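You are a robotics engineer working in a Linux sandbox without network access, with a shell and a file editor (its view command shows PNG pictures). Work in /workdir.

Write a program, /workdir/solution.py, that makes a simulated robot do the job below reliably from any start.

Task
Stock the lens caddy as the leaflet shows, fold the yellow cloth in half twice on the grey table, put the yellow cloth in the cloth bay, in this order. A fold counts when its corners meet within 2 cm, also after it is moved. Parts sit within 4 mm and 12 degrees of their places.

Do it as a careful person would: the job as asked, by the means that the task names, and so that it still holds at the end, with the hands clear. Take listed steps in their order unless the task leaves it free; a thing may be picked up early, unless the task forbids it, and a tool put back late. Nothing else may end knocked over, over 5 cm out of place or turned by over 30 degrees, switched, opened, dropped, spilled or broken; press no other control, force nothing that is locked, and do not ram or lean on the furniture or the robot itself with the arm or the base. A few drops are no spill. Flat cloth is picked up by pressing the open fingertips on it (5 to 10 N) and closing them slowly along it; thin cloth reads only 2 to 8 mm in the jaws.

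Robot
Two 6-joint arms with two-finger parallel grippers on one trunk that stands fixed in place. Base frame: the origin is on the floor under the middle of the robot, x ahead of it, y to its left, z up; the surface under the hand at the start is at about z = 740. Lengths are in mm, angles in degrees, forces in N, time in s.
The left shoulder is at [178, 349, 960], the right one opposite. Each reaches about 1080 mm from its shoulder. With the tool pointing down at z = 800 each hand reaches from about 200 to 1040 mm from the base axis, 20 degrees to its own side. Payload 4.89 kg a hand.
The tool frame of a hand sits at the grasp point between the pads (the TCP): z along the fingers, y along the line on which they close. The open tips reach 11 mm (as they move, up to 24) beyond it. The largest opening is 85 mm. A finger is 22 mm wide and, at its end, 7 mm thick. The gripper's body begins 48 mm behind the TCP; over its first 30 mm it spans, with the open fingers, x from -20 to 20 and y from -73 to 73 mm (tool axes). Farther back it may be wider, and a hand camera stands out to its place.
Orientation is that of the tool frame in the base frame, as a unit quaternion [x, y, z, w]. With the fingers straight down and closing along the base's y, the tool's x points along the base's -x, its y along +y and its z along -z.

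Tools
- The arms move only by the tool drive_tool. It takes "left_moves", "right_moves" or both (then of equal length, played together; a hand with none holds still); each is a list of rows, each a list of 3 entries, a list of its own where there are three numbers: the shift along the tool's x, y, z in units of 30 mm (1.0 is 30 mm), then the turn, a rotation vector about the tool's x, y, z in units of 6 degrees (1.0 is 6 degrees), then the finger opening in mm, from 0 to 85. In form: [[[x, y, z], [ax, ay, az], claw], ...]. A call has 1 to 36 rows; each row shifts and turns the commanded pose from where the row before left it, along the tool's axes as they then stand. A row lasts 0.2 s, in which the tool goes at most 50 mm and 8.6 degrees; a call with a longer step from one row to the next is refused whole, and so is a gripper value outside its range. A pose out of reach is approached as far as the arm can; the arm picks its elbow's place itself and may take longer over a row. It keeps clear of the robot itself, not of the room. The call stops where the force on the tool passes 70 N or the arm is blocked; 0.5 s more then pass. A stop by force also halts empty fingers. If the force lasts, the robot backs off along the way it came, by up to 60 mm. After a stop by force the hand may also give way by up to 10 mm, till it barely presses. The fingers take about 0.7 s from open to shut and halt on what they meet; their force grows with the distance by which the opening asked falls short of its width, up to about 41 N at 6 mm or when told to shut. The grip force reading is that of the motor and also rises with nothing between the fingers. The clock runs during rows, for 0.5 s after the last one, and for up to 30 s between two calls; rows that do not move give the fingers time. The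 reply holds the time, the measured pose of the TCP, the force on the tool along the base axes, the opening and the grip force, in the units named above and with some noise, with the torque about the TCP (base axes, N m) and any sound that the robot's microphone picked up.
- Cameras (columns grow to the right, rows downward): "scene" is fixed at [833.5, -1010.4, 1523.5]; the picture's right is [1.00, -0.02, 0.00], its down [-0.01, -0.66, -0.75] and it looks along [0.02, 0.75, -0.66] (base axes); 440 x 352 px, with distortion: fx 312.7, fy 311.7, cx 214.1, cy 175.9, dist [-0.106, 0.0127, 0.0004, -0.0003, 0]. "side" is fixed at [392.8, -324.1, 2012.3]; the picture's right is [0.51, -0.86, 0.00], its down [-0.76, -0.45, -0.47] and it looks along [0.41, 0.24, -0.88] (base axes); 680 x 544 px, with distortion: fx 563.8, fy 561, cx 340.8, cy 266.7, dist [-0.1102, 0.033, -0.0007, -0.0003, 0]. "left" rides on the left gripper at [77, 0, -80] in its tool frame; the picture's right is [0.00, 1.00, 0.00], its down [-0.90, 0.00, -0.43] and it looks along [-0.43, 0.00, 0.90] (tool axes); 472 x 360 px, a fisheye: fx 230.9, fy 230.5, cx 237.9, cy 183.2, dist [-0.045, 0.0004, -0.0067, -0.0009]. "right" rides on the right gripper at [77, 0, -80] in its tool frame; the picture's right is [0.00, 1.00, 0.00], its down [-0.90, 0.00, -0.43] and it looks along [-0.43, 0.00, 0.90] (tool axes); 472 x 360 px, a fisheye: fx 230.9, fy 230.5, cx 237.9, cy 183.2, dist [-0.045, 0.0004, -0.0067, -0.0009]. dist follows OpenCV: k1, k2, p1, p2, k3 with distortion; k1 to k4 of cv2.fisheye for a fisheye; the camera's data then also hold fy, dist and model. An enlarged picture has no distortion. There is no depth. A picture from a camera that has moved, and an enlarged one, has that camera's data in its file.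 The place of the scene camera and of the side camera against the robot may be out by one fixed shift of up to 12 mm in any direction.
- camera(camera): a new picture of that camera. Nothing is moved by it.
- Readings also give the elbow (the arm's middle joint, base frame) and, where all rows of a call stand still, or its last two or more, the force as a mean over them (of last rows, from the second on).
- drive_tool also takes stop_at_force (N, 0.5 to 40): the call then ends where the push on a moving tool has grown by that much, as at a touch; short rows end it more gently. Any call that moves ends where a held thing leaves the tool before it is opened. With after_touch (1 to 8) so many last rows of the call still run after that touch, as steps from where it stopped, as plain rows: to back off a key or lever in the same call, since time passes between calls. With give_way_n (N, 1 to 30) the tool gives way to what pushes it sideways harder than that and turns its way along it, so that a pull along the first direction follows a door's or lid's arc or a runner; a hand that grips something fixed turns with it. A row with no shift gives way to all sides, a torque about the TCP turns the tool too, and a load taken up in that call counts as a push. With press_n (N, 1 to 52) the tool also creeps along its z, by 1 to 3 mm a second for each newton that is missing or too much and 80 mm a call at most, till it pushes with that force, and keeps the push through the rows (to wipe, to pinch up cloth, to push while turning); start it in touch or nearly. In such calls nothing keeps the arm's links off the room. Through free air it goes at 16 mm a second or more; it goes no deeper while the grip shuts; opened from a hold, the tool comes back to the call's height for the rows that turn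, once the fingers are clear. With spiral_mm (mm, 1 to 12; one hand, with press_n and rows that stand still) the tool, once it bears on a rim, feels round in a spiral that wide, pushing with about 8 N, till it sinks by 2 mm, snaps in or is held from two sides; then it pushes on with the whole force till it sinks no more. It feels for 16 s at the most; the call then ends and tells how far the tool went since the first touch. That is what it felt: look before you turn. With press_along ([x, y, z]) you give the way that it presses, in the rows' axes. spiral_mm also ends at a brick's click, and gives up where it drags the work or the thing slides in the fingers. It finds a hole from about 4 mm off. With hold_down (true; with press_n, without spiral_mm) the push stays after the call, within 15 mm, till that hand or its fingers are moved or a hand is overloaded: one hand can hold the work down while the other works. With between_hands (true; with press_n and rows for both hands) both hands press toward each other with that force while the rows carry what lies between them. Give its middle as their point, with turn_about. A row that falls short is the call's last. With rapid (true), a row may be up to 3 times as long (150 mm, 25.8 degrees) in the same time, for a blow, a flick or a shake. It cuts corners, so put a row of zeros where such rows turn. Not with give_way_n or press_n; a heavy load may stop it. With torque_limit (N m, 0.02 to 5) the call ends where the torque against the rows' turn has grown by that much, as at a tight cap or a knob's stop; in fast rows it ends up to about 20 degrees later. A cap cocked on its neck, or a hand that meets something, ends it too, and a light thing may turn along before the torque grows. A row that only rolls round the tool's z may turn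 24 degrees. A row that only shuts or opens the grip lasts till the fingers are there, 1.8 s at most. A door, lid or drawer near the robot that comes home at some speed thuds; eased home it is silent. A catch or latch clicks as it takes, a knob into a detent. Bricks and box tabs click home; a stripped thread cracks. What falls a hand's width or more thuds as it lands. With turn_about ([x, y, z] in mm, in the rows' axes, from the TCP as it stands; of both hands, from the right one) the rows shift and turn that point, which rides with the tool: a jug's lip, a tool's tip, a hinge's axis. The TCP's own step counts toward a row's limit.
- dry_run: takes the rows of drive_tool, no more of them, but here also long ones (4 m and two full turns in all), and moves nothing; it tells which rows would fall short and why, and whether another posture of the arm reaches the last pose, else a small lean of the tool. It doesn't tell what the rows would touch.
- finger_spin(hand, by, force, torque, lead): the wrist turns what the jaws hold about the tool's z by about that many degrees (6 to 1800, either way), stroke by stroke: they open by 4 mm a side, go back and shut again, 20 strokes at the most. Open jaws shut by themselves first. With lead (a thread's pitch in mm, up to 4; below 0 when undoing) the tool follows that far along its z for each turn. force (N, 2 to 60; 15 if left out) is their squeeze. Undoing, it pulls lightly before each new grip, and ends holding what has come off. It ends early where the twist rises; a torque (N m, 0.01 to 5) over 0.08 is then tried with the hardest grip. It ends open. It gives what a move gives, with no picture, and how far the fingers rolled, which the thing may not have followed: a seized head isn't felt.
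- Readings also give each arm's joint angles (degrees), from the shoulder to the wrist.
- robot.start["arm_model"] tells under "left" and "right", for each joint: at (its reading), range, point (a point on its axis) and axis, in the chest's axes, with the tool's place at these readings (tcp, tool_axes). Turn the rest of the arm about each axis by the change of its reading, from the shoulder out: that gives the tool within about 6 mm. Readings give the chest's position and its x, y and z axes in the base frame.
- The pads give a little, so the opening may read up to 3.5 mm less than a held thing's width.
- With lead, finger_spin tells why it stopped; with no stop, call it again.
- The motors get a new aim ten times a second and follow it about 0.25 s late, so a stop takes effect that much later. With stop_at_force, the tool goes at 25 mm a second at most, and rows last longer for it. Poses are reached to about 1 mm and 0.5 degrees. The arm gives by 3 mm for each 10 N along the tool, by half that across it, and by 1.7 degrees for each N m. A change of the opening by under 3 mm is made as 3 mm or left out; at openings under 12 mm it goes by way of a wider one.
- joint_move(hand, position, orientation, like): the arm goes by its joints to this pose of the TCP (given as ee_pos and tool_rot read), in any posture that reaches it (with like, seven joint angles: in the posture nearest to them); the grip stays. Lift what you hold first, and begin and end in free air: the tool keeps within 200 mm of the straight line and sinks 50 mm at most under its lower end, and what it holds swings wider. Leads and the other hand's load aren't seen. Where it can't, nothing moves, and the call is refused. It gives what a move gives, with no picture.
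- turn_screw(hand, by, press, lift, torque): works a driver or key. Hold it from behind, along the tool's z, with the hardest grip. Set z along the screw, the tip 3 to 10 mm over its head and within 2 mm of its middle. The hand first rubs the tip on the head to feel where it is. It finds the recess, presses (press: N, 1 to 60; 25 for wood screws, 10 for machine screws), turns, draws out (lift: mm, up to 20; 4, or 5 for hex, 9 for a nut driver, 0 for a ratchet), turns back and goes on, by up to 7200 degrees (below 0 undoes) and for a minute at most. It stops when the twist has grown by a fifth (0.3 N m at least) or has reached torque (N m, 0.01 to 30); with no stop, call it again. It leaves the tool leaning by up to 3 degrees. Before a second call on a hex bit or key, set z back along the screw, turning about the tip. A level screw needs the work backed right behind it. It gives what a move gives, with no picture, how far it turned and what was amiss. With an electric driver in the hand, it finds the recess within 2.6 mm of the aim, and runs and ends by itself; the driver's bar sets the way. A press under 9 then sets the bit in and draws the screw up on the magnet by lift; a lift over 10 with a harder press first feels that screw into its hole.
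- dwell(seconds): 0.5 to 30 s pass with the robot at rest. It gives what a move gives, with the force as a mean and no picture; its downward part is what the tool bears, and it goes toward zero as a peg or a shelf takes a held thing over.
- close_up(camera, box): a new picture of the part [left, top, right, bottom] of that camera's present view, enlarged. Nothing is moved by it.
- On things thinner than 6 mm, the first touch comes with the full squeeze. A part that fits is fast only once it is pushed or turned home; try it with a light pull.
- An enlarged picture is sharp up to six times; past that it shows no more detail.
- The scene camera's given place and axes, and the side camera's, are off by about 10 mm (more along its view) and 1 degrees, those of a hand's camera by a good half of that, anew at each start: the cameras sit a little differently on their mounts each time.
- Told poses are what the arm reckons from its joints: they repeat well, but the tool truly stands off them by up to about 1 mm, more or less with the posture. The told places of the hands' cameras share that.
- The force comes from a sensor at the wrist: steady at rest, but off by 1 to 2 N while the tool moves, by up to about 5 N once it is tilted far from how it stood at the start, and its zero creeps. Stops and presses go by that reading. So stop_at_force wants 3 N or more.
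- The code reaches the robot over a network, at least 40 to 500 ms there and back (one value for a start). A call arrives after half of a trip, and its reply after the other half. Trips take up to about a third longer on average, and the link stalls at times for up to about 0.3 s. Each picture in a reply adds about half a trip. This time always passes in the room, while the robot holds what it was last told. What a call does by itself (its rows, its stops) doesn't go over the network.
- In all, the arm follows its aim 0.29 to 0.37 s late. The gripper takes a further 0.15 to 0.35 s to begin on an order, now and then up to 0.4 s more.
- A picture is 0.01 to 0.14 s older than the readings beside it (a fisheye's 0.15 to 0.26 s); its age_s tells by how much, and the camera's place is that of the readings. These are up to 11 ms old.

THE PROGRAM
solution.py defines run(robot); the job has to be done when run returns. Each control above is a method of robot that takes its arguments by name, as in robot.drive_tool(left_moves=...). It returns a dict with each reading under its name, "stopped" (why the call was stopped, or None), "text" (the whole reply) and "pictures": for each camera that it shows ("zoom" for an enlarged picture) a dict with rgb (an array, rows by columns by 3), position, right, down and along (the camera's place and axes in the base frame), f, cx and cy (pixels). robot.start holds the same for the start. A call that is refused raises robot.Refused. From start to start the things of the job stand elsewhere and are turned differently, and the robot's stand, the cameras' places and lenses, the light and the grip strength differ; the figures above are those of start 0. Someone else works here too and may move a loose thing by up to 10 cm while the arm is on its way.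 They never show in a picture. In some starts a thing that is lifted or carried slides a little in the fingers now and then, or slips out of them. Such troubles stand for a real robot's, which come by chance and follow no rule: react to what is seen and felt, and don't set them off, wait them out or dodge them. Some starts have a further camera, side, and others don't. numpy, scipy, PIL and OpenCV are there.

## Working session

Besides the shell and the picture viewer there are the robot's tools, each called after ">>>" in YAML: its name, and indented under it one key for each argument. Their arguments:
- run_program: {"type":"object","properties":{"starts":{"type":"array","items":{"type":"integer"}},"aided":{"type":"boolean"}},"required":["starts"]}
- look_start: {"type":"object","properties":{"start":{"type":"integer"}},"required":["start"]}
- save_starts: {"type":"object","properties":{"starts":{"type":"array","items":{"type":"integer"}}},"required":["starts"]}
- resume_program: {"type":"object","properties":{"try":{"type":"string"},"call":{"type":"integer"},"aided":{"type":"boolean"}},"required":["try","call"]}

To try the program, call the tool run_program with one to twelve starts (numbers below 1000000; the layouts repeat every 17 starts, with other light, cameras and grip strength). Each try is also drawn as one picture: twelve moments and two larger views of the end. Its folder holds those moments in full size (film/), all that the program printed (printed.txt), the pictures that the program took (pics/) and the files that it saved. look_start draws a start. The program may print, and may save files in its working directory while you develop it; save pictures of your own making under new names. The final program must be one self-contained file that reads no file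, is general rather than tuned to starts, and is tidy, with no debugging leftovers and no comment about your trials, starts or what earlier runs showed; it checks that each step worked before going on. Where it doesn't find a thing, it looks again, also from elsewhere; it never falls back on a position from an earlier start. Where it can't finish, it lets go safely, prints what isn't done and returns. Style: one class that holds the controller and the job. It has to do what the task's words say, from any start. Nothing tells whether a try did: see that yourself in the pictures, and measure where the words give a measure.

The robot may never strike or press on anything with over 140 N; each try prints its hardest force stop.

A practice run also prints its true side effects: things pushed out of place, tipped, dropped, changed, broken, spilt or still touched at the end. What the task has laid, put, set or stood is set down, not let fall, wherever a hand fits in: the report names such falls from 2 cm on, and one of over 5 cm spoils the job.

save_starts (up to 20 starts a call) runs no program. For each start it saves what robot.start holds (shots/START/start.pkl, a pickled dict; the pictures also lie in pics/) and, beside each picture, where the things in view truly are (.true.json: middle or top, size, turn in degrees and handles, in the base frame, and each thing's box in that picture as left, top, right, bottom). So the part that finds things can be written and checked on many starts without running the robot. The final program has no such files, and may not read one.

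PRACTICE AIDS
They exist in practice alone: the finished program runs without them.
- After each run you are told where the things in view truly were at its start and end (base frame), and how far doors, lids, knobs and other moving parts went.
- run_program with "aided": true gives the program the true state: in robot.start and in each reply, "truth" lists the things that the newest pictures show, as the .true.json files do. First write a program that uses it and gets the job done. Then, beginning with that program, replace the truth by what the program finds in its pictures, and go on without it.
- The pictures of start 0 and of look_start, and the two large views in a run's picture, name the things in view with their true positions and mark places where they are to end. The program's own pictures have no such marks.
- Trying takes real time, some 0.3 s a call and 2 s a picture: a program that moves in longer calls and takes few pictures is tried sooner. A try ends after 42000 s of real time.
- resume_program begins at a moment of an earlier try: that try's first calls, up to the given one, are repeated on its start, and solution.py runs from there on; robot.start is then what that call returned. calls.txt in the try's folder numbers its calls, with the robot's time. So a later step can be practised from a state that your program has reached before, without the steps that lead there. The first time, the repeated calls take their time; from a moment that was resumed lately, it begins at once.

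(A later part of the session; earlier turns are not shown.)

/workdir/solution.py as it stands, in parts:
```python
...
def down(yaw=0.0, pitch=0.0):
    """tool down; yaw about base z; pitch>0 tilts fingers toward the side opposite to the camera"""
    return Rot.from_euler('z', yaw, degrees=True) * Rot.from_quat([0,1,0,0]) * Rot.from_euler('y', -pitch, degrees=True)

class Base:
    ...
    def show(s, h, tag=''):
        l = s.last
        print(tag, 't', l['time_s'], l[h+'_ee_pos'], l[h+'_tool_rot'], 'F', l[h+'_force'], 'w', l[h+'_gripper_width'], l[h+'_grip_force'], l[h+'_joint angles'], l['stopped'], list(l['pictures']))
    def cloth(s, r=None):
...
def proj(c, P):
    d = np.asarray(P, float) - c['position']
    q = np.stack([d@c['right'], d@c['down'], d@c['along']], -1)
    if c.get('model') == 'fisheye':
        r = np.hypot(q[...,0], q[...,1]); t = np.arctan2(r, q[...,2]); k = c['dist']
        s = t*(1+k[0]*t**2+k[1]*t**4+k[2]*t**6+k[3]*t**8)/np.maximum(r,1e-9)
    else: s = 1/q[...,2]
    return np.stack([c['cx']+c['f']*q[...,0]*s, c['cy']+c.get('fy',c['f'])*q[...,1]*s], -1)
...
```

```bash
mkdir -p /workdir/src; cd /workdir; cat > src/00_head.py <<'EOF'
"""Stock the lens caddy, fold the yellow cloth twice and lay it in the cloth bay.

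Lengths are in mm and angles in degrees. A hand's pose is the array
[x, y, z, yaw, pitch, roll] in the base frame: at zero angles the fingers point
down, close along y and have the camera behind them; pitch leans the fingers
ahead and roll leans them to the left. A body is a pair (origin, rotation).
"""
import cv2
import numpy as np
from scipy import ndimage
from scipy.optimize import least_squares
from scipy.spatial.transform import Rotation

HANDS = ("left", "right")
SIDE = {"left": 1.0, "right": -1.0}
UP = np.array([0.0, 0.0, 1.0])
FINGERS_DOWN = Rotation.from_quat([0, 1, 0, 0])
TABLE_Z = 740.0
TRAVEL_Z = 930.0

# The arm: tool to wrist, the wrist's two offsets, and the span of the two long links.
WRIST_BACK, WRIST_ASIDE, WRIST_AHEAD, ARM_SPAN = 242.0, 134.0, 100.0, 817.0

# The caddy, in its own frame: x across it, y towards the cloth bay, z up from the table.
CADDY_HALF = np.array([91.0, 158.0])
CADDY_TOP, CADDY_FLOOR, FOAM_TOP = 28.0, 4.0, 23.0
FOAM_MIDDLE = np.array([0.0, -86.0, FOAM_TOP])
BAY_MIDDLE = np.array([0.0, 69.0, CADDY_FLOOR])
BAY_HALF = np.array([87.0, 85.0])

# The parts in the leaflet's order. hole: x, y and radius in the caddy's frame.
# profile: (height, radius, colour from there on) up the outline of the round part.
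# hold: height of the fingertips over the part's foot, and the width that they meet.
PARTS = {
    "spare lens": dict(
        hole=(-55.0, -54.5, 27.0), hold=(27.0, 52.0), mark=("black", 30.0),
        profile=[(0, 25, "black"), (28, 25, "black"), (28, 26, "black"), (42, 26, "black"),
                 (42, 21, "any")]),
    "air blower": dict(
        hole=(10.0, -54.5, 21.0), hold=(30.0, 40.0), mark=("orange", 35.0),
        profile=[(0, 15, "orange"), (10, 20, "orange"), (45, 20, "orange"), (62, 7, "black"),
                 (98, 2, "black")]),
    "wipes tin": dict(
        hole=(64.0, -54.5, 16.0), hold=(34.0, 31.0), mark=("plain", 35.0),
        profile=[(0, 15, "steel"), (17, 15, "white"), (38, 15, "steel"), (46, 15.5, "steel"),
                 (56, 15.5, "plain")]),
    "lens fluid bottle": dict(
        hole=(-63.3, -124.5, 17.0), hold=(30.0, 32.0), mark=("green", 40.0),
        profile=[(0, 16, "white"), (14, 16, "green"), (44, 16, "white"), (50, 16, "white"),
                 (58, 8, "green"), (72, 8, "green"), (80, 4, "green")]),
    "swab tube": dict(
        hole=(-14.3, -124.5, 13.0), hold=(48.0, 26.0), mark=("red", 72.0),
        profile=[(0, 12, "white"), (64, 12, "red"), (64, 13, "red"), (76, 13, "red")]),
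    "lens brush": dict(
        hole=(27.6, -124.5, 10.0), hold=(30.0, 18.0), mark=("yellow", 22.0),
        profile=[(0, 9, "yellow"), (44, 9, "yellow"), (44, 7.5, "steel"), (56, 7.5, "brown"),
                 (68, 9.5, "brown"), (76, 7, "brown")]),
    "inspection torch": dict(
        hole=(68.6, -124.5, 12.0), hold=(46.0, 18.0), mark=("purple", 37.0),
        profile=[(0, 11, "purple"), (18, 11, "purple"), (24, 9, "purple"), (74, 9, "purple")]),
}

# Hue range, least saturation and range of brightness (the table's is 1) of each colour.
COLOURS = {
    "red": ((-15, 12), 0.5, (0.2, 9)), "orange": ((14, 34), 0.6, (0.3, 9)),
    "yellow": ((36, 66), 0.36, (0.18, 9)), "green": ((115, 170), 0.45, (0.15, 9)),
    "blue": ((200, 235), 0.4, (0.15, 9)), "purple": ((268, 320), 0.4, (0.1, 9)),
}


class Job:
    """The controller of both arms and the job that they do."""

    class Unfinished(Exception):
        """A step could not be done."""

EOF
cat > src/10_motion.py <<'EOF'
    # ------------------------------------------------------------------ motion

    @staticmethod
    def attitude(pose):
        """The tool's rotation at a pose."""
        return Rotation.from_euler("ZYX", [pose[3], -pose[4], pose[5]], degrees=True) * FINGERS_DOWN

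    @staticmethod
    def turn(angle):
        return Rotation.from_euler("z", angle, degrees=True)

    @staticmethod
    def heading(way):
        return np.degrees(np.arctan2(way[1], way[0]))

    @staticmethod
    def unit(way):
        return way / np.maximum(np.linalg.norm(way, axis=-1, keepdims=True), 1e-9)

    @staticmethod
    def wrap(angle, around=0.0):
        return (angle - around + 180.0) % 360.0 - 180.0 + around

    def bearing(self, hand, wrist):
        """The heading of the arm's plane when its wrist is at that point."""
        out = wrist[:2] - self.shoulder[hand][:2]
        aside = np.arcsin(min(1.0, WRIST_ASIDE / np.linalg.norm(out)))
        return self.heading(out) + SIDE[hand] * np.degrees(aside)

    def pose(self, hand):
        """The measured pose of a hand."""
        place = np.array(self.now[hand + "_ee_pos"], float)
        rotation = Rotation.from_quat(self.now[hand + "_tool_rot"]) * FINGERS_DOWN.inv()
        yaw, pitch, roll = rotation.as_euler("ZYX", degrees=True)
        return np.r_[place, self.wrap(yaw, self.bearing(hand, place)), -pitch, roll]

    def spare_reach(self, hand, pose):
        """How much farther the arm could stretch at this pose; below zero it can't take it."""
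        along = self.attitude(pose).apply(UP)
        wrist = pose[:3] - WRIST_BACK * along
        bearing = self.bearing(hand, wrist)
        if abs(pose[3] - bearing) > 155:
            return -100.0
        aside = self.turn(bearing).apply([0.0, 1.0, 0.0])
        link = wrist - WRIST_AHEAD * self.unit(np.cross(along, aside)) - self.shoulder[hand]
        span = np.linalg.norm(link - (link @ aside) * aside)
        return min(ARM_SPAN - 10 - span, span - 220)

    def drive(self, rows, **options):
        """Plays rows for one or both hands; returns why they were stopped, or None."""
        for first in range(0, len(next(iter(rows.values()))), 36):
            moves = {hand + "_moves": rows[hand][first:first + 36] for hand in rows}
            self.now = self.robot.drive_tool(**moves, **options)
            if self.now["stopped"]:
                return self.now["stopped"]
        return None

    def still(self, hand, count):
        return [[[0, 0, 0], [0, 0, 0], float(self.opening[hand])]] * count

    def move(self, ways, step=45.0, rest=0, **options):
        """Takes the hands together through their lists of poses, by step mm a row at most."""
        at = {hand: self.pose(hand) for hand in ways}
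        rows = {hand: [] for hand in ways}
        for goals in zip(*ways.values()):
            legs = [np.asarray(goal, float) - at[hand] for hand, goal in zip(ways, goals)]
            count = max(1, *(int(np.ceil(max(np.linalg.norm(leg[:3]) / step, np.abs(leg[3:]).sum() / 8)))
                             for leg in legs))
            for hand, leg in zip(ways, legs):
                for _ in range(count):
                    back = self.attitude(at[hand]).inv()
                    at[hand] = at[hand] + leg / count
                    swing = (back * self.attitude(at[hand])).as_rotvec(degrees=True)
                    rows[hand].append([(back.apply(leg[:3] / count) / 30).tolist(),
                                       (swing / 6).tolist(), float(self.opening[hand])])
        return self.drive({hand: rows[hand] + self.still(hand, rest) for hand in ways}, **options)

    def go(self, hand, *poses, **options):
        return self.move({hand: poses}, **options)

    def settle(self, hand, pose):
        """Takes up what a move has left between the hand and its goal."""
        for _ in range(3):
            miss = np.abs(self.pose(hand) - pose)
            if miss[:3].max() < 0.3 and miss[3:].max() < 0.3:
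                break
            self.go(hand, pose, step=10.0)

    def travel(self, hand, pose, height=TRAVEL_Z, **options):
        """Goes up, across above everything on the table, and down to the pose."""
        start, end = self.pose(hand), np.array(pose, float)
        start[2], end[2] = max(start[2], height), max(end[2], height)
        stopped = self.go(hand, start, end, pose, **options)
        if stopped:
            self.go(hand, self.raised(self.pose(hand), 60))
        return stopped

    @staticmethod
    def raised(pose, by):
        return pose + np.array([0, 0, by, 0, 0, 0.0])

    def jaws(self, openings, rows=2):
        self.opening.update(openings)
        self.drive({hand: self.still(hand, rows) for hand in openings})

    def width(self, hand):
        return self.now[hand + "_gripper_width"]

    def park(self, hand):
        """Draws a hand back to its own side, out of the other's way and view."""
        self.travel(hand, np.array([430.0, SIDE[hand] * 480, 1080.0, 0, 0, 0]))

    @staticmethod
    def tip_length(opening):
        """How far the fingertips reach beyond the tool point at this opening."""
        return np.interp(opening, [0, 20, 35, 50, 65, 85], [24.3, 23.8, 22.7, 20.7, 17.5, 11.0])

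    def hand_boxes(self, opening):
        """The fingers, body and camera as boxes (low corner, high corner) in the tool frame."""
        tip, pad = self.tip_length(opening), opening / 2
        finger = [((-11, pad, tip - 18), (11, pad + 8, tip)),
                  ((-13, pad, tip - 36), (13, pad + 15, tip - 18)),
                  ((-18, pad, tip - 50), (18, pad + 24, tip - 36)),
                  ((-20, 0, -78), (20, max(pad + 31, 62), tip - 50))]
        mirrored = [((a[0], -b[1], a[2]), (b[0], -a[1], b[2])) for a, b in finger]
        body = [((-42, -50, -200), (42, 50, -78)), ((42, -25, -112), (102, 25, -62))]
        return np.array(finger + mirrored + body, float)

EOF
cat > src/20_camera.py <<'EOF'
    # ----------------------------------------------------------------- cameras

    @staticmethod
    def project(picture, points):
        """The pixels at which a picture shows these points."""
        seen = (np.asarray(points, float) - picture["eye"]) @ picture["axes"]
        if picture.get("model") == "fisheye":
            aside = np.maximum(np.hypot(seen[..., 0], seen[..., 1]), 1e-9)
            angle = np.minimum(np.arctan2(aside, seen[..., 2]), 1.4)
            scale = angle * np.polyval(np.r_[picture["dist"][::-1], 1.0], angle ** 2) / aside
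        else:
            scale = 1 / np.maximum(seen[..., 2], 1e-3)
        focal = np.array([picture["f"], picture.get("fy", picture["f"])])
        return seen[..., :2] * scale[..., None] * focal + [picture["cx"], picture["cy"]]

    @staticmethod
    def sample(image, pixels, outside=0.0):
        """The image's values at these pixels."""
        flat = np.clip(pixels.reshape(-1, 2), -9, 9999).astype(np.float32)
        grid = np.resize(flat, (len(flat) // 1000 + 1, 1000, 2))
        values = cv2.remap(np.asarray(image, np.float32), grid, None, cv2.INTER_LINEAR,
                           borderValue=(outside,) * 4)
        return values.reshape(-1, *image.shape[2:])[:len(flat)].reshape(*pixels.shape[:-1], *image.shape[2:])

    @staticmethod
    def mounted(picture, mount):
        """The picture with its camera put right by the mount's shift and turn."""
        u, _, v = np.linalg.svd(np.array([picture["right"], picture["down"], picture["along"]]).T)
        axes = u @ v
        return dict(picture, eye=picture["position"] + axes @ mount[:3],
                    axes=axes @ Rotation.from_rotvec(mount[3:], degrees=True).as_matrix())

    def camera_at(self, hand, pose):
        """The hand's camera, without a picture, as it stands at a pose."""
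        rotation = self.attitude(pose)
        told = {key: rotation.apply(self.lens[hand][key]) for key in ("position", "right", "down", "along")}
        told["position"] += pose[:3]
        return self.mounted({**self.lens[hand], **told}, self.mount[hand])

    def look(self, hand, points=None):
        """A new picture from a hand's camera, enlarged to the points if any are given."""
        pose = self.pose(hand)
        box = None
        if points is not None:
            pixels = self.project(self.camera_at(hand, pose), points).reshape(-1, 2)
            low = np.maximum(pixels.min(0) - 3, 0)
            high = np.minimum(pixels.max(0) + 3, self.lens[hand]["rgb"].shape[1::-1])
            if 20 < (high - low).min() and (high - low).max() < 300:
                box = [int(edge) for edge in np.r_[low, high]]
        if box:
            picture = self.robot.close_up(camera=hand, box=box)["pictures"]["zoom"]
        else:
            picture = self.robot.camera(camera=hand)["pictures"][hand]
        return self.develop(hand, picture, pose, self.width(hand))

    def develop(self, hand, picture, pose, opening):
        """Adds to a picture its true camera, what the fingers hide, and colours set by the table's grey."""
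        picture = self.mounted(dict(picture, hand=hand), self.mount[hand])
        rgb = picture["rgb"].astype(np.float32)
        hidden = np.zeros(rgb.shape[:2], np.uint8)
        if picture.get("model") == "fisheye":
            rows, columns = np.indices(hidden.shape)
            hidden[np.hypot(columns - picture["cx"], rows - picture["cy"]) > 0.99 * picture["f"]] = 1
        margin = 1.5 if self.mount[hand].any() else 7.0
        for low, high in self.hand_boxes(opening)[:8]:
            corners = np.stack(np.meshgrid(*np.linspace(low - margin, high + margin, 4).T), -1).reshape(-1, 3)
            pixels = self.project(picture, pose[:3] + self.attitude(pose).apply(corners))
            cv2.fillConvexPoly(hidden, cv2.convexHull(np.clip(pixels, -3000, 3000).astype(np.int32)), 1)
        picture["open"] = 1.0 - hidden
        shown = rgb[hidden == 0]
        grey = shown[np.ptp(shown, axis=1) < 0.2 * shown.max(1)]
        if len(grey) > 500:
            grey = grey[grey.sum(1) > 0.6 * np.percentile(grey.sum(1), 90)]
            self.grey[hand] = np.maximum(np.median(grey, 0), 30)
        picture["tone"] = cv2.GaussianBlur(rgb, (0, 0), 0.7) / self.grey[hand].astype(np.float32)
        picture["hsv"] = cv2.cvtColor(picture["tone"], cv2.COLOR_RGB2HSV)
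        return picture

    @staticmethod
    def coloured(picture, colour):
        """Which pixels show this colour."""
        hue, saturation, value = np.moveaxis(picture["hsv"], -1, 0)
        if colour in COLOURS:
            (first, last), least, (dark, bright) = COLOURS[colour]
            return ((hue - first) % 360 < last - first) & (saturation > least) & (value > dark) & (value < bright)
        if colour == "black":
            return value < 0.42
        if colour == "brown":
            return (value < 0.85) & (saturation < 0.55)
        if colour in ("white", "steel", "plain"):
            return (saturation < 0.22) & (value > {"white": 0.6, "steel": 0.25, "plain": 0.5}[colour])
        return value > -1

    @staticmethod
    def plane(low, high, pitch, z):
        """A level grid of points, indexed by x and then by y."""
        x, y = np.meshgrid(np.arange(low[0], high[0], pitch), np.arange(low[1], high[1], pitch), indexing="ij")
        return np.stack([x, y, np.full(x.shape, float(z))], -1)

    def share(self, pictures, images, grid):
        """The mean of an image per picture over the pictures that show each grid point, and their count."""
        total, count = np.zeros(grid.shape[:-1]), np.zeros(grid.shape[:-1])
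        for picture, image in zip(pictures, images):
            pixels = self.project(picture, grid)
            shown = self.sample(picture["open"], pixels) > 0.99
            total += shown * self.sample(image, pixels)
            count += shown
        return total / np.maximum(count, 1), count

    def viewpoint(self, hand, point, distance, yaw, lean=0.0, roll=0.0):
        """The pose at which the camera sees the point from that far, clear of the fingers.

        With no lean the fingers point straight down. The hand leans out as far as the arm's reach demands.
        """
        point = np.asarray(point, float)
        yaw = self.wrap(yaw, self.bearing(hand, point))
        out = self.turn(-yaw).apply(self.unit((point - self.shoulder[hand]) * [1, 1, 0]))
        for more in range(0, 55, 5):
            pose = np.array([0, 0, 0, yaw, lean + more * out[0], roll + more * out[1]], float)
            sight = self.attitude(pose).apply([-0.17, 0.0, 0.985])
            pose[:3] = point - distance * sight - self.attitude(pose).apply(self.lens[hand]["position"])
            if self.spare_reach(hand, pose) > 0:
                return pose
        return None

    # ---------------------------------------------------- fitting known shapes

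    def drawn(self, picture, body, points, tangents):
        """Pixels and pixel normals of a body's edge points, and the pixels per mm at each."""
        places = body[0] + body[1].apply(points)
        pixels = self.project(picture, places)
        along = self.unit(self.project(picture, places + 0.5 * body[1].apply(tangents)) - pixels)
        normals = np.stack([along[:, 1], -along[:, 0]], -1)
        across = self.unit(np.cross(body[1].apply(tangents), places - picture["eye"]))
        scale = np.abs(np.sum((self.project(picture, places + across) - pixels) * normals, -1))
        return pixels, normals, np.maximum(scale, 0.1)

    def edge_strength(self, picture, pixels, normals, blur):
        """How clearly, from 0 to 1, the picture has an edge across each normal."""
        key = ("tensor", round(blur, 1))
        if key not in picture:
            smooth = cv2.GaussianBlur(np.log(picture["tone"] + 0.12), (0, 0), max(0.6, 0.6 * blur))
            dy, dx = np.gradient(smooth, axis=(0, 1))
            tensor = np.stack([(dx * dx).sum(-1), (dx * dy).sum(-1), (dy * dy).sum(-1)], -1)
            picture[key] = cv2.GaussianBlur(tensor, (0, 0), max(0.5, 0.5 * blur)) * (1.5 + blur) ** 2
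        xx, xy, yy = np.moveaxis(self.sample(picture[key], pixels), -1, 0)
        across = xx * normals[..., 0] ** 2 + 2 * xy * normals[..., 0] * normals[..., 1] + yy * normals[..., 1] ** 2
        step = np.sqrt(np.maximum(across, 0)) - np.sqrt(np.maximum(xx + yy - across, 0))
        return np.maximum(step, 0) / (np.abs(step) + 0.12)

    def sweep(self, picture, shape, body, shifts, pitch):
        """How well the shape fits the picture at each of these shifts from the body's place."""
        points, tangents, patches = shape(picture, body)
        _, normals, scale = self.drawn(picture, body, points, tangents)
        pixels = self.project(picture, body[0] + shifts[:, None] + body[1].apply(points))
        shown = self.sample(picture["open"], pixels) > 0.99
        strength = self.edge_strength(picture, pixels, normals, 0.5 * pitch * np.median(scale))
        score = np.where(shown, strength, 0.15).mean(1)
        right = []
        for colour, places in patches.items():
            pixels = self.project(picture, body[0] + shifts[:, None] + body[1].apply(places))
            shown = self.sample(picture["open"], pixels) > 0.99
            right.append(np.where(shown, self.sample(self.coloured(picture, colour), pixels), 0.5).mean(1))
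        return score * np.mean(right, 0) ** 2 if right else score

    def search(self, picture, shape, body, span, pitch):
        """The best fit of the shape within span of the body's place, and its score."""
        shifts = self.plane((-span, -span), (span + 0.1, span + 0.1), pitch, 0).reshape(-1, 3)
        scores = self.sweep(picture, shape, body, shifts, pitch)
        return (body[0] + shifts[scores.argmax()], body[1]), scores.max()

    def match(self, picture, shape, body, reach):
        """Pairs the shape's edge points with the nearest clear edges within reach mm of them."""
        points, tangents, _ = shape(picture, body)
        pixels, normals, scale = self.drawn(picture, body, points, tangents)
        offsets = np.linspace(-1, 1, 41) * (reach * scale[:, None] + 1.5)
        line = pixels[:, None] + offsets[..., None] * normals[:, None]
        aside = normals[:, None, ::-1] * [1, -1]
        strip = sum(self.sample(picture["tone"], line + k * aside) for k in (-1.5, 0, 1.5)) / 3
        slope = np.linalg.norm(ndimage.gaussian_filter1d(strip, 1.5, axis=1, order=1), axis=-1)
        slope /= (strip.mean((1, 2))[:, None] + 0.12) * np.diff(offsets)[:, :1]
        peak = (slope > np.roll(slope, 1, 1)) & (slope >= np.roll(slope, -1, 1))
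        peak[:, [0, -1]] = False
        best = (slope * peak * np.exp(-np.linspace(-1.3, 1.3, 41) ** 2)).argmax(1)
        index = np.arange(len(points))
        shown = self.sample(picture["open"], line).min(1) > 0.99
        found = shown & peak[index, best] & (slope[index, best] > 0.03)
        return dict(picture=picture, points=points[found], pixels=line[index, best][found],
                    normals=normals[found] / scale[found, None], shown=shown.sum())

    def solve(self, matches, body, slack, axes=Rotation.identity()):
        """Moves the body, by about slack along and about the axes, onto its matched edges.

        With twelve slacks the camera's mount is fitted too. Returns the body and how
        much of its visible outline lies on edges.
        """
        slack = np.asarray(slack, float)
        free = slack > 0
        hand = matches[0]["picture"]["hand"]

        def unpack(values):
            change = np.zeros(len(slack))
            change[free] = values * slack[free]
            swing = Rotation.from_rotvec(axes.apply(change[3:6]), degrees=True)
            return (body[0] + axes.apply(change[:3]), swing * body[1]), change[6:]

        def misses(values):
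            moved, mount = unpack(values)
            out = []
            for pair in matches:
                picture = self.mounted(pair["picture"], mount) if len(mount) else pair["picture"]
                pixels = self.project(picture, moved[0] + moved[1].apply(pair["points"]).reshape(-1, 3))
                out.append(np.sum((pixels - pair["pixels"]) * pair["normals"], -1))
            return np.concatenate(out + [0.3 * values])

        if sum(len(pair["points"]) for pair in matches) < 12:
            return body, 0.0
        rough = least_squares(misses, np.zeros(free.sum()), loss="soft_l1", f_scale=0.3)
        fine = least_squares(misses, rough.x, loss="cauchy", f_scale=0.3)
        moved, mount = unpack(fine.x)
        if len(mount):
            self.mount[hand] = mount
        close = np.sum(np.abs(fine.fun[:-free.sum()]) < 0.7)
        return moved, close / sum(pair["shown"] for pair in matches)

    def align(self, picture, shape, body, slack, reaches=(2.5, 1.2), axes=Rotation.identity()):
        """Fits the shape to the picture's edges from close by."""
        quality = 0.0
        for reach in reaches:
            body, quality = self.solve([self.match(picture, shape, body, reach)], body, slack, axes)
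        return body, quality

EOF
cat > src/30_caddy.py <<'EOF'
    # --------------------------------------------------------------- the caddy

    def in_caddy(self, point):
        return self.caddy[0] + self.caddy[1].apply(point)

    def hole(self, name):
        """Where a part's foot stands when it is in its hole."""
        return self.in_caddy([*PARTS[name]["hole"][:2], CADDY_FLOOR])

    def caddy_shape(self, picture, body):
        """The rims of the empty holes and the walls' upper edges."""
        points, tangents = [], []
        for name, part in PARTS.items():
            if name not in self.stocked:
                x, y, radius = part["hole"]
                angle = np.linspace(0, 2 * np.pi, 40, endpoint=False)
                ring = np.stack([np.cos(angle), np.sin(angle), 0 * angle], -1)
                points.append([x, y, FOAM_TOP] + radius * ring)
                tangents.append(np.cross(UP, ring))
        eye = body[1].inv().apply(picture["eye"] - body[0])
        for axis in (0, 1):
            for sign in (-1, 1):
                wall = np.zeros((int(CADDY_HALF[1 - axis] / 8), 3))
                wall[:, axis] = sign * CADDY_HALF[axis]
                wall[:, 1 - axis] = np.linspace(-0.95, 0.95, len(wall)) * CADDY_HALF[1 - axis]
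                wall[:, 2] = CADDY_TOP if sign * eye[axis] < CADDY_HALF[axis] else 0.5
                points.append(wall)
                tangents.append(np.tile(np.eye(3)[1 - axis], (len(wall), 1)))
        return np.concatenate(points), np.concatenate(tangents), {}

    def spot_caddy(self, pictures):
        """The caddy's rough place from its blue, or None."""
        grid = self.plane((300, -850), (1250, 700), 3.0, TABLE_Z + 20)
        best, least = None, 45.0
        for picture in pictures:
            blue, _ = self.share([picture], [self.coloured(picture, "blue")], grid)
            labels, _ = ndimage.label(ndimage.binary_dilation(blue > 0.4, iterations=4))
            areas = np.bincount((labels * (blue > 0.4)).ravel())[1:]
            for label in 1 + np.flatnonzero(areas > 1000):
                points = grid[(labels == label) & (blue > 0.4)][:, :2]
                middle, sides, angle = cv2.minAreaRect(points.astype(np.float32))
                miss = np.abs(np.sort(sides) - 2 * CADDY_HALF).sum()
                if miss < least:
                    rotation = self.turn(angle + 90 * (sides[0] > sides[1]))
                    if (points.mean(0) - middle) @ rotation.apply([0, 1, 0])[:2] < 0:
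                        rotation = self.turn(180) * rotation
                    best, least = (np.array([*middle, TABLE_Z]), rotation), miss
        return best

    def fit_caddy(self, picture, span):
        """The caddy as a picture shows it, within span of where it was, and the fit's quality."""
        turns = [self.turn(angle) * self.caddy[1] for angle in ((-2.5, 0, 2.5) if span > 6 else (0,))]
        body, _ = max((self.search(picture, self.caddy_shape, (self.caddy[0], rotation), span, 2.0)
                       for rotation in turns), key=lambda found: found[1])
        slack = [3, 3, 0, 0, 0, 2] if self.mount[picture["hand"]].any() else [3, 3, 5, 0.5, 0.5, 2]
        return self.align(picture, self.caddy_shape, body, slack, (3.0, 1.5, 1.0))

    def foam_corners(self):
        return self.in_caddy([[x, y, FOAM_TOP] for x in (-102, 102) for y in (-168, -8)])

    def calibrate(self, hand):
        """Finds how the hand's camera sits on its mount, from views of the caddy's holes."""
        self.opening[hand] = 85.0
        matches = []
        for yaw, distance in ((0, 330), (-120, 220), (-60, 340), (0, 215), (70, 340), (130, 220)):
            middle = self.in_caddy(FOAM_MIDDLE)
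            for farther in range(0, 200, 25):
                pose = self.viewpoint(hand, middle, distance + farther, self.bearing(hand, middle) + yaw)
                if pose is not None and pose[2] > TABLE_Z + 145:
                    break
            else:
                continue
            self.travel(hand, pose, TABLE_Z + 150, rest=2)
            picture = self.look(hand, self.foam_corners())
            body, quality = self.fit_caddy(picture, 26)
            self.note("calibration view", hand, pose, quality, body[0], picture=picture, shape=self.caddy_shape, body=body)
            if quality > 0.45:
                matches.append(self.match(picture, self.caddy_shape, body, 1.0))
        if len(matches) < 3:
            return False
        before = self.mount[hand]
        known = any(self.mount[other].any() for other in HANDS if other != hand)
        slack = ([0.2, 0.2, 0, 0, 0, 0.05] if known else [20, 20, 0, 0, 0, 5]) + [5, 5, 5, 0.6, 0.6, 0.6]
        body, quality = self.solve(matches, self.caddy, slack)
        matches = [self.match(self.mounted(pair["picture"], self.mount[hand]), self.caddy_shape, body, 1.0)
                   for pair in matches]
        body, quality = self.solve(matches, body, slack)
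        self.note("calibration", hand, self.mount[hand], quality, body[0], body[1].as_euler("ZYX", degrees=True)[0])
        self.keep("calibration", matches)
        if quality < 0.55:
            self.mount[hand] = before
            return False
        self.caddy = body
        return True

    def survey(self, hand, spots):
        """Pictures of the table from high above these spots."""
        self.opening[hand] = 85.0
        pictures = []
        for x, y in spots:
            pose = self.viewpoint(hand, [x, y, TABLE_Z], 430, 0)
            if pose is not None:
                self.travel(hand, pose, rest=2)
                pictures.append(self.look(hand))
        return pictures

EOF
cat > src/05_init.py <<'EOF'
    def __init__(self, robot):
        self.robot = robot
        self.now = robot.start
        chest = np.array(self.now["chest position"], float)
        self.shoulder = {hand: chest + self.now["arm_model"][hand]["point"][0] for hand in HANDS}
        self.opening = {hand: 85.0 for hand in HANDS}
        self.mount = {hand: np.zeros(6) for hand in HANDS}
        self.grey = {hand: np.full(3, 150.0) for hand in HANDS}
        self.lens = {}
        for hand in HANDS:
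            pose, picture = self.pose(hand), self.now["pictures"][hand]
            back = self.attitude(pose).inv()
            self.lens[hand] = {**picture, **{key: back.apply(picture[key]) for key in ("right", "down", "along")},
                               "position": back.apply(picture["position"] - pose[:3])}
        self.caddy = None
        self.parts = {}
        self.stocked = set()

EOF
cat > src/dev.py <<'EOF'
    # DEV ONLY
    logf = None
    count = 0
    def note(self, *a, picture=None, shape=None, body=None, image=None, marks=None):
        import time
        if Job.logf is None:
            Job.logf = open("log.txt", "w"); Job.t0 = time.time()
        def f(x):
            if isinstance(x, (float, np.floating)): return "%.2f" % x
            if isinstance(x, np.ndarray): return str(np.round(x.astype(float), 1).tolist()).replace(" ", "")
            return str(x)
        tag = ""
        if picture is not None or image is not None:
            Job.count += 1; tag = "n%03d" % Job.count
            im = image if image is not None else picture["rgb"].copy()
            im = np.ascontiguousarray(im)
            if shape is not None and body is not None:
                pts, _, _ = shape(picture, body)
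                for u in self.project(picture, body[0] + body[1].apply(pts)):
                    if np.abs(u).max() < 5000: cv2.circle(im, (int(u[0] * 16), int(u[1] * 16)), 10, (255, 0, 255), -1, cv2.LINE_AA, 4)
            if marks is not None:
                for u in self.project(picture, np.asarray(marks, float).reshape(-1, 3)):
                    if np.abs(u).max() < 5000: cv2.circle(im, (int(u[0]), int(u[1])), 3, (255, 0, 0), 1)
            cv2.imwrite(tag + "_" + str(a[0]).replace(" ", "_")[:20] + ".jpg", im[..., ::-1], [1, 92])
        print("%5.0f %6.1f c%d" % (time.time() - Job.t0, self.now["time_s"], getattr(self.robot, "calls", 0)), tag, *map(f, a), file=Job.logf, flush=True)
    def keep(self, name, data):
        import pickle
        def slim(x):
            if isinstance(x, dict): return {k: slim(v) for k, v in x.items() if k not in ("tone", "hsv", "open") and not isinstance(k, tuple)}
            if isinstance(x, (list, tuple)): return [slim(v) for v in x]
            return x
        Job.count += 1
        pickle.dump(slim(data), open("k%03d_%s.pkl" % (Job.count, name), "wb"))
    def truth(self, name):
        return getattr(self.robot, "seen", {}).get(name)


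class Counted:
    def __init__(s, r):
        s.r, s.calls, s.start, s.Refused, s.seen = r, 0, r.start, r.Refused, {}
        s.take(r.start)
    def take(s, out):
        for t in out.get("truth") or []: s.seen[t["name"]] = t
    def __getattr__(s, k):
        def call(**kw):
            s.calls += 1; out = getattr(s.r, k)(**kw); s.take(out); return out
        return call

EOF
cat > build.sh <<'EOF'
#!/bin/bash
# dev build: ./build.sh main.py
cd /workdir; cat src/[0-9]*.py src/dev.py > lib.py; cat lib.py $1 > solution.py; python3 -m py_compile solution.py && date
EOF
chmod +x build.sh
cat > ex.py <<'EOF'
def run(robot):
    j = Job(Counted(robot))
    j.park('right')
    pics = j.survey('left', [(x,y) for x,ys in ((600,(380,130,-100)),(820,(-50,160,380))) for y in ys])
    j.keep('survey', (pics, j.robot.seen))
    j.caddy = j.spot_caddy(pics)
    t=j.truth('lens caddy')
    j.note('caddy', j.caddy[0], j.caddy[1].as_euler('ZYX',degrees=True)[0], t['centre'], t['yaw'])
    j.calibrate('left')
    j.park('left')
    j.calibrate('right')
    j.park('right')
    for n in PARTS:
        P=np.array(j.truth(n)['centre'])
        for lean,d in ((0,190),(35,260)):
            pose=j.viewpoint('left',P,d,j.bearing('left',P),lean)
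            pose[2]=max(pose[2],880)
            j.travel('left',pose,880,rest=2)
            pic=j.look('left',P+55*np.vstack([np.eye(3),-np.eye(3)]))
            j.keep('part',(n,pic,j.pose('left'),j.truth(n),j.mount['left']))
EOF
./build.sh ex.py; python3 - <<'EOF'
import pickle,sys
sys.path.insert(0,'/workdir')
from lib import *
class R: Refused=Exception
for s in (0,8,3):
    r=R(); r.start=pickle.load(open(f'/workdir/shots/{s}/start.pkl','rb')); j=Job(r)
    print(j.pose('left'),j.pose('right'),j.lens['left']['position'],j.bearing('left',j.pose('left')),j.bearing('right',j.pose('right')),j.spare_reach('left',j.pose('left')),j.spare_reach('right',j.pose('right')),r.start['right_joint angles'],r.start['left_joint angles'])
    pics=[j.develop(h,r.start['pictures'][h],j.pose(h),85) for h in HANDS]
    c=j.spot_caddy(pics); print(c and (c[0],c[1].as_euler('ZYX',degrees=True)))
print(j.viewpoint('left',[820,-50,740],430,0), j.viewpoint('right',[841,299,763],300,40))
cv2.imwrite('/tmp/a.png',np.hstack([p['rgb']*(0.5+0.5*p['open'][...,None])+60*(1-p['open'][...,None]) for p in pics])[...,::-1])
EOF
```

```text
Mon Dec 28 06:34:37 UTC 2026
[361.2 659.  993.6   0.   -0.    0. ] [ 6.58000000e+02 -1.14900000e+02  9.87500000e+02  3.55271368e-15
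 -0.00000000e+00  0.00000000e+00] [ 78.1   0.6 -80. ] 58.841064686052576 15.519324129454166 159.10257356587437 187.56654240518026 [15.5, 25.5, 0.0, 81.5, 106.9, 90.0, 15.5] [-58.8, -14.6, 0.0, 124.8, 110.2, 90.0, -58.8]
None
[ 5.76900000e+02  3.45400000e+02  1.06370000e+03  1.14591521e-01
 -0.00000000e+00  0.00000000e+00] [ 6.13900000e+02 -1.59900000e+02  9.92500000e+02  1.14591635e-01
 -1.14591406e-01  1.14591559e-04] [ 78.0992438    0.45619924 -80.        ] 6.654860488298688 12.504672287436279 274.6947676444945 238.67788921411045 [12.5, 17.5, 0.0, 92.1, 109.4, 90.0, 12.4] [-6.6, 2.8, 0.0, 98.8, 101.6, 90.0, -6.6]
None
[5.22300000e+02 3.71000000e+02 1.02170000e+03 8.88178420e-15
 1.14591521e-01 0.00000000e+00] [ 5.52000000e+02 -9.75000000e+01  1.06240000e+03  3.55271368e-15
 -0.00000000e+00  0.00000000e+00] [ 78.03964376  -0.1        -80.25623964] 10.707137517018689 20.084597812984956 239.08481820927375 222.19174999760912 [20.1, 11.8, 0.0, 88.7, 100.6, 90.0, 20.1] [-10.7, -3.8, 0.0, 111.6, 107.9, 90.0, -10.7]
None
[ 774.33231222  -18.42467921 1078.8103856     0.            8.50441617
   -5.2606944 ] [779.12659619 240.16971258 962.43291901  40.          29.96814924
   1.38203866][ WARN:0@0.757] global loadsave.cpp:1063 imwrite_ Unsupported depth image for selected encoder is fallbacked to CV_8U.
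```

View /tmp/a.png

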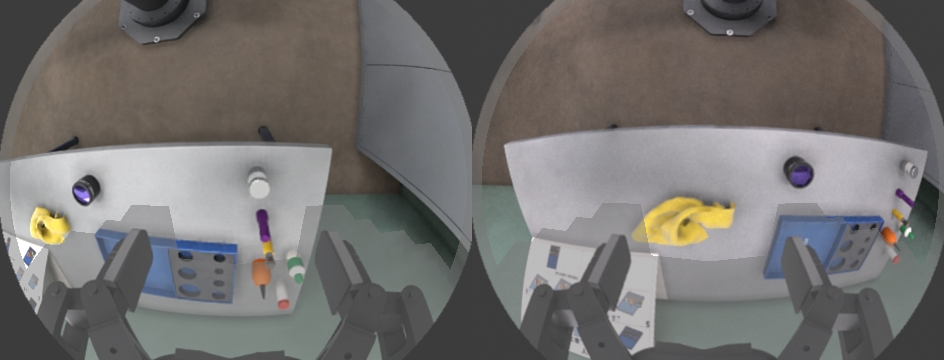

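```bash
cd /workdir; python3 - <<'EOF'
import pickle,numpy as np
from scipy.spatial.transform import Rotation as Rot
np.set_printoptions(precision=2,suppress=True,linewidth=200)
for s in (0,3,8,5,9):
    st=pickle.load(open(f'shots/{s}/start.pkl','rb'))
    for h in ('left','right'):
        R=Rot.from_quat(st[h+'_tool_rot']);p=st['pictures'][h]; print(s,h,R.inv().apply(p['position']-st[h+'_ee_pos']),R.inv().apply(p['along'])*100,R.inv().apply(p['right'])*100)
T,log=pickle.load(open('runs/005_start8/log.pkl','rb'))
for n,l,r in log[:12]:
    p=list(r['pictures'].values())[0]; R=Rot.from_quat(l['left_tool_rot'])
    print(n,l['left_ee_pos'],R.inv().apply(p['position']-l['left_ee_pos']),R.inv().apply(p['along'])*100,R.inv().apply(p['right'])*100)
EOF
```

```text
0 left [ 78.1   0.6 -80. ] [-42.94  -0.25  90.31] [ -0.13 100.     0.23]
0 right [ 76.9   0.2 -80.3] [-42.98  -0.17  90.29] [ -0.15 100.     0.11]
3 left [ 78.04  -0.1  -80.26] [-42.88   0.18  90.35] [ -0.1  100.    -0.24]
3 right [ 76.8   0.1 -80.1] [-43.04   0.12  90.26] [ -0.12 100.    -0.19]
8 left [ 78.1    0.46 -80.  ] [-43.17   0.    90.2 ] [ -0.08 100.    -0.04]
8 right [ 77.26   0.05 -80.25] [-43.25  -0.04  90.15] [ -0.08 100.    -0.01]
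5 left [ 75.94  -0.01 -80.05] [-42.92  -0.02  90.33] [ -0.11 100.    -0.03]
5 right [ 76.8  -0.1 -80.1] [-43.     0.01  90.28] [  0.05 100.     0.02]
9 left [ 78.   -0.9 -80.1] [-42.91  -0.04  90.33] [  0.03 100.     0.06]
9 right [ 77.1   0.  -80.2] [-42.94  -0.07  90.31] [ -0.01 100.     0.07]
survey [650.3, 299.6, 1099.8] [ 78.1   0.5 -80.1] [-43.12   0.09  90.23] [  0.1  100.    -0.05]
survey [649.1, 50.5, 1099.6] [ 78.4    0.42 -80.1 ] [-43.12  -0.03  90.22] [ -0.08 100.    -0.01]
caddy [712.9, 239.9, 914.6] [ 78.3   0.3 -79.8] [-43.11  -0.01  90.23] [ -0.12 100.    -0.06]
caddy [661.1, 291.0, 913.8] [ 76.82   1.05 -80.29] [-42.96  -0.02  90.31] [  0.03 100.     0.04]
caddy [661.4, 190.9, 913.8] [ 76.96  -1.42 -79.86] [-42.97   0.1   90.3 ] [ -0.02 100.    -0.11]
spare lens [592.3, 469.7, 888.6] [ 78.28   0.43 -80.53] [-43.18  -0.03  90.2 ] [ -0.01 100.     0.03]
spare lens [653.3, 469.4, 890.2] [ 78.58   0.1  -80.32] [-43.14   0.1   90.21] [ -0.02 100.    -0.13]
air blower [425.4, 166.5, 889.6] [ 78.13   0.36 -80.47] [-43.06  -0.02  90.26] [ -0.01 100.     0.01]
air blower [486.0, 166.5, 889.8] [ 78.08   0.22 -80.22] [-43.06  -0.1   90.26] [  0.02 100.     0.11]
wipes tin [483.8, 400.2, 890.4] [ 78.17   0.24 -80.27] [-43.1    0.13  90.24] [  0.15 100.    -0.08]
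wipes tin [543.3, 401.2, 889.2] [ 78.28   0.35 -79.93] [-43.1   -0.13  90.23] [ -0.05 100.     0.13]
lens fluid bottle [715.0, 453.8, 890.1] [ 78.68  -0.16 -80.26] [-43.37   0.09  90.12] [ -0.04 100.    -0.12]
```

```bash
cd /workdir; python3 - <<'EOF'
import pickle,numpy as np
from scipy.spatial.transform import Rotation as Rot
np.set_printoptions(precision=2,suppress=True,linewidth=200)
for s in (8,7,10,5,16,11):
    T,log=pickle.load(open(f'runs/005_start{s}/log.pkl','rb')); B=[]
    for n,l,r in log:
        p=list(r['pictures'].values())[0]; R=Rot.from_quat(l['left_tool_rot'])
        B.append(p['position']-l['left_ee_pos']-R.apply([77,0,-80]))
    B=np.array(B); print(s,B.mean(0),B.std(0),B[2:5].ravel())
EOF
```

```text
8 [-1.27  0.28  0.11] [0.19 0.19 0.18] [-1.3   0.29 -0.2  -1.05  0.19  0.29 -1.42 -0.03 -0.14]
7 [-0.82 -0.37 -0.11] [0.28 0.31 0.29] [-0.6  -0.86 -0.4  -1.07 -0.3   0.3  -1.21 -0.26  0.07]
10 [1.55 0.27 0.07] [0.22 0.24 0.33] [ 1.54 -0.2  -0.75  1.44  0.29 -0.01  1.31  0.36  0.37]
5 [ 0.93  0.06 -0.02] [0.22 0.31 0.17] [ 0.52 -0.03 -0.46  0.81 -0.35 -0.26  0.79 -0.01 -0.14]
16 [-1.04  0.2   0.11] [0.32 0.33 0.17] [-1.12 -0.42  0.19 -1.13  0.27 -0.02 -1.53  0.14 -0.03]
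11 [-1.32  0.64  0.06] [0.32 0.27 0.4 ] [-1.34  0.76 -1.04 -1.82  1.03  0.32 -1.53  0.43 -0.11]
```

```bash
cd /workdir; python3 - <<'EOF'
import re
def sub(f,a,b):
    s=open(f).read(); assert a in s,(f,a); open(f,'w').write(s.replace(a,b))
sub('src/00_head.py','TRAVEL_Z = 930.0\n','TRAVEL_Z = 930.0\nCAMERA_PLACE = np.array([77.0, 0.0, -80.0])\n')
sub('src/05_init.py','''"position": back.apply(picture["position"] - pose[:3])}''','''"position": CAMERA_PLACE}''')
sub('src/05_init.py','''        self.grey =''','''        self.skews = {hand: [] for hand in HANDS}
        self.grey =''')
sub('src/20_camera.py','''self.attitude(pose).apply(self.lens[hand]["position"])''','''self.attitude(pose).apply(CAMERA_PLACE)''')
sub('src/20_camera.py','''        picture = self.mounted(dict(picture, hand=hand), self.mount[hand])
''','''        self.skews[hand].append(picture["position"] - pose[:3] - self.attitude(pose).apply(CAMERA_PLACE))
        position = picture["position"] - np.median(self.skews[hand], 0)
        picture = self.mounted(dict(picture, hand=hand, position=position), self.mount[hand])
''')
sub('src/10_motion.py','''                  ((-20, 0, -78), (20, max(pad + 31, 62), tip - 50))]''','''                  ((-20, max(pad - 10, 0), -78), (20, max(pad + 31, 62), tip - 50))]''')
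sub('src/10_motion.py','''body = [((-42, -50, -200), (42, 50, -78)), ((42''','''body = [((-20, -40, -78), (20, 40, -48)), ((-42, -50, -200), (42, 50, -78)),
                ((42''')
sub('src/20_camera.py','''        margin = 1.5 if self.mount[hand].any() else 7.0
        for low, high in self.hand_boxes(opening)[:8]:
''','''        margin = 1.5 if self.mount[hand].any() else 6.0
        palm = np.array([[-30, -50, -90], [20, 50, -62]])
        for low, high in [*self.hand_boxes(opening)[:8], palm]:
''')
EOF
./build.sh ex.py
```

```text
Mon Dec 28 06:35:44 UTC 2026
```

>>> run_program:
  starts: [0,3,9,12]
  aided: true

```text
start 0: the program ran to its end; ended at 128 s after 67 calls; force stops 0; side effects: none; picture: runs/006_start0/film.png
truly, at the start (base frame, mm): lens caddy middle [888.0, 132.0, 754.0], turned -106.0 degrees; spare lens middle [679.0, 311.0, 761.0], turned 109.0 degrees; air blower middle [642.0, 235.0, 789.0], turned 8.0 degrees; wipes tin middle [851.0, 449.0, 768.0], turned 130.0 degrees; lens fluid bottle middle [952.0, 482.0, 780.0], turned 16.0 degrees; swab tube middle [1010.0, 310.0, 778.0], turned 74.0 degrees; lens brush middle [784.0, 340.0, 778.0], turned 14.0 degrees; inspection torch middle [857.0, 318.0, 777.0], turned 77.0 degrees; yellow cloth middle [820.0, -127.0, 756.0], its own corners [[799.0, -12.0, 742.0], [812.0, -98.0, 741.0], [911.0, -201.0, 741.0], [759.0, -139.0, 741.0]], 26% lying open; grey table top [849.0, -55.0, 740.0], turned -90.0 degrees; cloth bay top [955.0, 113.0, 744.0], turned -106.0 degrees
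truly, at the end (base frame, mm): lens caddy middle [888.0, 132.0, 754.0], turned -106.0 degrees; spare lens middle [679.0, 311.0, 761.0], turned 109.0 degrees; air blower middle [642.0, 235.0, 789.0], turned 8.0 degrees; wipes tin middle [851.0, 449.0, 768.0], turned 130.0 degrees; lens fluid bottle middle [952.0, 482.0, 780.0], turned 16.0 degrees; swab tube middle [1010.0, 310.0, 778.0], turned 74.0 degrees; lens brush middle [784.0, 340.0, 778.0], turned 14.0 degrees; inspection torch middle [857.0, 318.0, 777.0], turned 77.0 degrees; yellow cloth middle [820.0, -127.0, 756.0], its own corners [[799.0, -12.0, 742.0], [812.0, -98.0, 741.0], [911.0, -201.0, 741.0], [759.0, -139.0, 741.0]], 26% lying open; grey table top [849.0, -55.0, 740.0], turned -90.0 degrees; cloth bay top [955.0, 113.0, 744.0], turned -106.0 degrees

start 3: the program ran to its end; ended at 118 s after 67 calls; force stops 0; side effects: none; picture: runs/006_start3/film.png
truly, at the start (base frame, mm): lens caddy middle [835.0, 209.0, 754.0], turned 176.0 degrees; spare lens middle [625.0, 73.0, 761.0], turned -116.0 degrees; air blower middle [813.0, 422.0, 789.0], turned 110.0 degrees; wipes tin middle [602.0, 405.0, 768.0], turned 57.0 degrees; lens fluid bottle middle [791.0, 492.0, 780.0], turned 76.0 degrees; swab tube middle [879.0, 474.0, 778.0], turned 68.0 degrees; lens brush middle [743.0, 431.0, 778.0], turned 92.0 degrees; inspection torch middle [681.0, 417.0, 777.0], turned 58.0 degrees; yellow cloth middle [739.0, -146.0, 756.0], its own corners [[701.0, -50.0, 741.0], [745.0, -137.0, 741.0], [813.0, -233.0, 741.0], [791.0, -96.0, 741.0]], 30% lying open; grey table top [799.0, -55.0, 740.0], turned -90.0 degrees; cloth bay top [830.0, 140.0, 744.0], turned 176.0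 degrees
truly, at the end (base frame, mm): lens caddy middle [835.0, 209.0, 754.0], turned 176.0 degrees; spare lens middle [625.0, 73.0, 761.0], turned -116.0 degrees; air blower middle [813.0, 422.0, 789.0], turned 110.0 degrees; wipes tin middle [602.0, 405.0, 768.0], turned 57.0 degrees; lens fluid bottle middle [791.0, 492.0, 780.0], turned 76.0 degrees; swab tube middle [879.0, 474.0, 778.0], turned 68.0 degrees; lens brush middle [743.0, 431.0, 778.0], turned 92.0 degrees; inspection torch middle [681.0, 417.0, 777.0], turned 58.0 degrees; yellow cloth middle [739.0, -146.0, 756.0], its own corners [[701.0, -50.0, 741.0], [745.0, -137.0, 741.0], [813.0, -233.0, 741.0], [791.0, -96.0, 741.0]], 30% lying open; grey table top [799.0, -55.0, 740.0], turned -90.0 degrees; cloth bay top [830.0, 140.0, 744.0], turned 176.0 degrees

start 9: the program crashed; ended at 118 s after 62 calls; force stops 1, the hardest at 124 N; side effects: none; picture: runs/006_start9/film.png
truly, at the start (base frame, mm): lens caddy middle [741.0, 44.0, 754.0], turned -82.0 degrees; spare lens middle [555.0, -159.0, 761.0], turned -163.0 degrees; air blower middle [729.0, 277.0, 789.0], turned -51.0 degrees; wipes tin middle [707.0, 208.0, 768.0], turned 20.0 degrees; lens fluid bottle middle [884.0, 200.0, 780.0], turned -97.0 degrees; swab tube middle [534.0, 224.0, 778.0], turned 165.0 degrees; lens brush middle [479.0, 200.0, 778.0], turned -29.0 degrees; inspection torch middle [832.0, 239.0, 777.0], turned 28.0 degrees; yellow cloth middle [624.0, -297.0, 754.0], its own corners [[562.0, -198.0, 743.0], [619.0, -264.0, 741.0], [724.0, -345.0, 741.0], [615.0, -261.0, 762.0]], 25% lying open; grey table top [699.0, -205.0, 740.0], turned -90.0 degrees; cloth bay top [809.0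, 54.0, 744.0], turned -82.0 degrees
truly, at the end (base frame, mm): lens caddy middle [741.0, 44.0, 754.0], turned -82.0 degrees; spare lens middle [555.0, -159.0, 761.0], turned -163.0 degrees; air blower middle [729.0, 277.0, 789.0], turned -51.0 degrees; wipes tin middle [707.0, 208.0, 768.0], turned 20.0 degrees; lens fluid bottle middle [884.0, 200.0, 780.0], turned -97.0 degrees; swab tube middle [534.0, 224.0, 778.0], turned 165.0 degrees; lens brush middle [479.0, 200.0, 778.0], turned -29.0 degrees; inspection torch middle [832.0, 239.0, 777.0], turned 28.0 degrees; yellow cloth middle [624.0, -297.0, 754.0], its own corners [[562.0, -198.0, 743.0], [619.0, -264.0, 741.0], [724.0, -345.0, 741.0], [615.0, -261.0, 762.0]], 25% lying open; grey table top [699.0, -205.0, 740.0], turned -90.0 degrees; cloth bay top [809.0, 54.0, 744.0], turned -82.0 degrees
Traceback (most recent call last):
  File "solution.py", line 631, in run
    pose[2]=max(pose[2],880)
                ~~~~^^^
TypeError: 'NoneType' object is not subscriptable

start 12: the program ran to its end; ended at 131 s after 67 calls; force stops 0; side effects: none; picture: runs/006_start12/film.png
truly, at the start (base frame, mm): lens caddy middle [828.0, 35.0, 754.0], turned -146.0 degrees; spare lens middle [610.0, -14.0, 761.0], turned -55.0 degrees; air blower middle [614.0, 171.0, 789.0], turned 38.0 degrees; wipes tin middle [817.0, 261.0, 768.0], turned -158.0 degrees; lens fluid bottle middle [666.0, 324.0, 780.0], turned -62.0 degrees; swab tube middle [774.0, 315.0, 778.0], turned -155.0 degrees; lens brush middle [699.0, 277.0, 778.0], turned -174.0 degrees; inspection torch middle [839.0, 317.0, 777.0], turned 9.0 degrees; yellow cloth middle [770.0, -277.0, 756.0], its own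 corners [[749.0, -162.0, 742.0], [762.0, -248.0, 741.0], [861.0, -351.0, 741.0], [709.0, -289.0, 741.0]], 26% lying open; grey table top [799.0, -205.0, 740.0], turned -90.0 degrees; cloth bay top [867.0, -22.0, 744.0], turned -146.0 degrees
truly, at the end (base frame, mm): lens caddy middle [828.0, 35.0, 754.0], turned -146.0 degrees; spare lens middle [610.0, -14.0, 761.0], turned -55.0 degrees; air blower middle [614.0, 171.0, 789.0], turned 38.0 degrees; wipes tin middle [817.0, 261.0, 768.0], turned -158.0 degrees; lens fluid bottle middle [666.0, 324.0, 780.0], turned -62.0 degrees; swab tube middle [774.0, 315.0, 778.0], turned -155.0 degrees; lens brush middle [699.0, 277.0, 778.0], turned -174.0 degrees; inspection torch middle [839.0, 317.0, 777.0], turned 9.0 degrees; yellow cloth middle [770.0, -277.0, 756.0], its own corners [[749.0, -162.0, 742.0], [762.0, -248.0, 741.0], [861.0, -351.0, 741.0], [709.0, -289.0, 741.0]], 26% lying open; grey table top [799.0, -205.0, 740.0], turned -90.0 degrees; cloth bay top [867.0, -22.0, 744.0], turned -146.0 degrees
```

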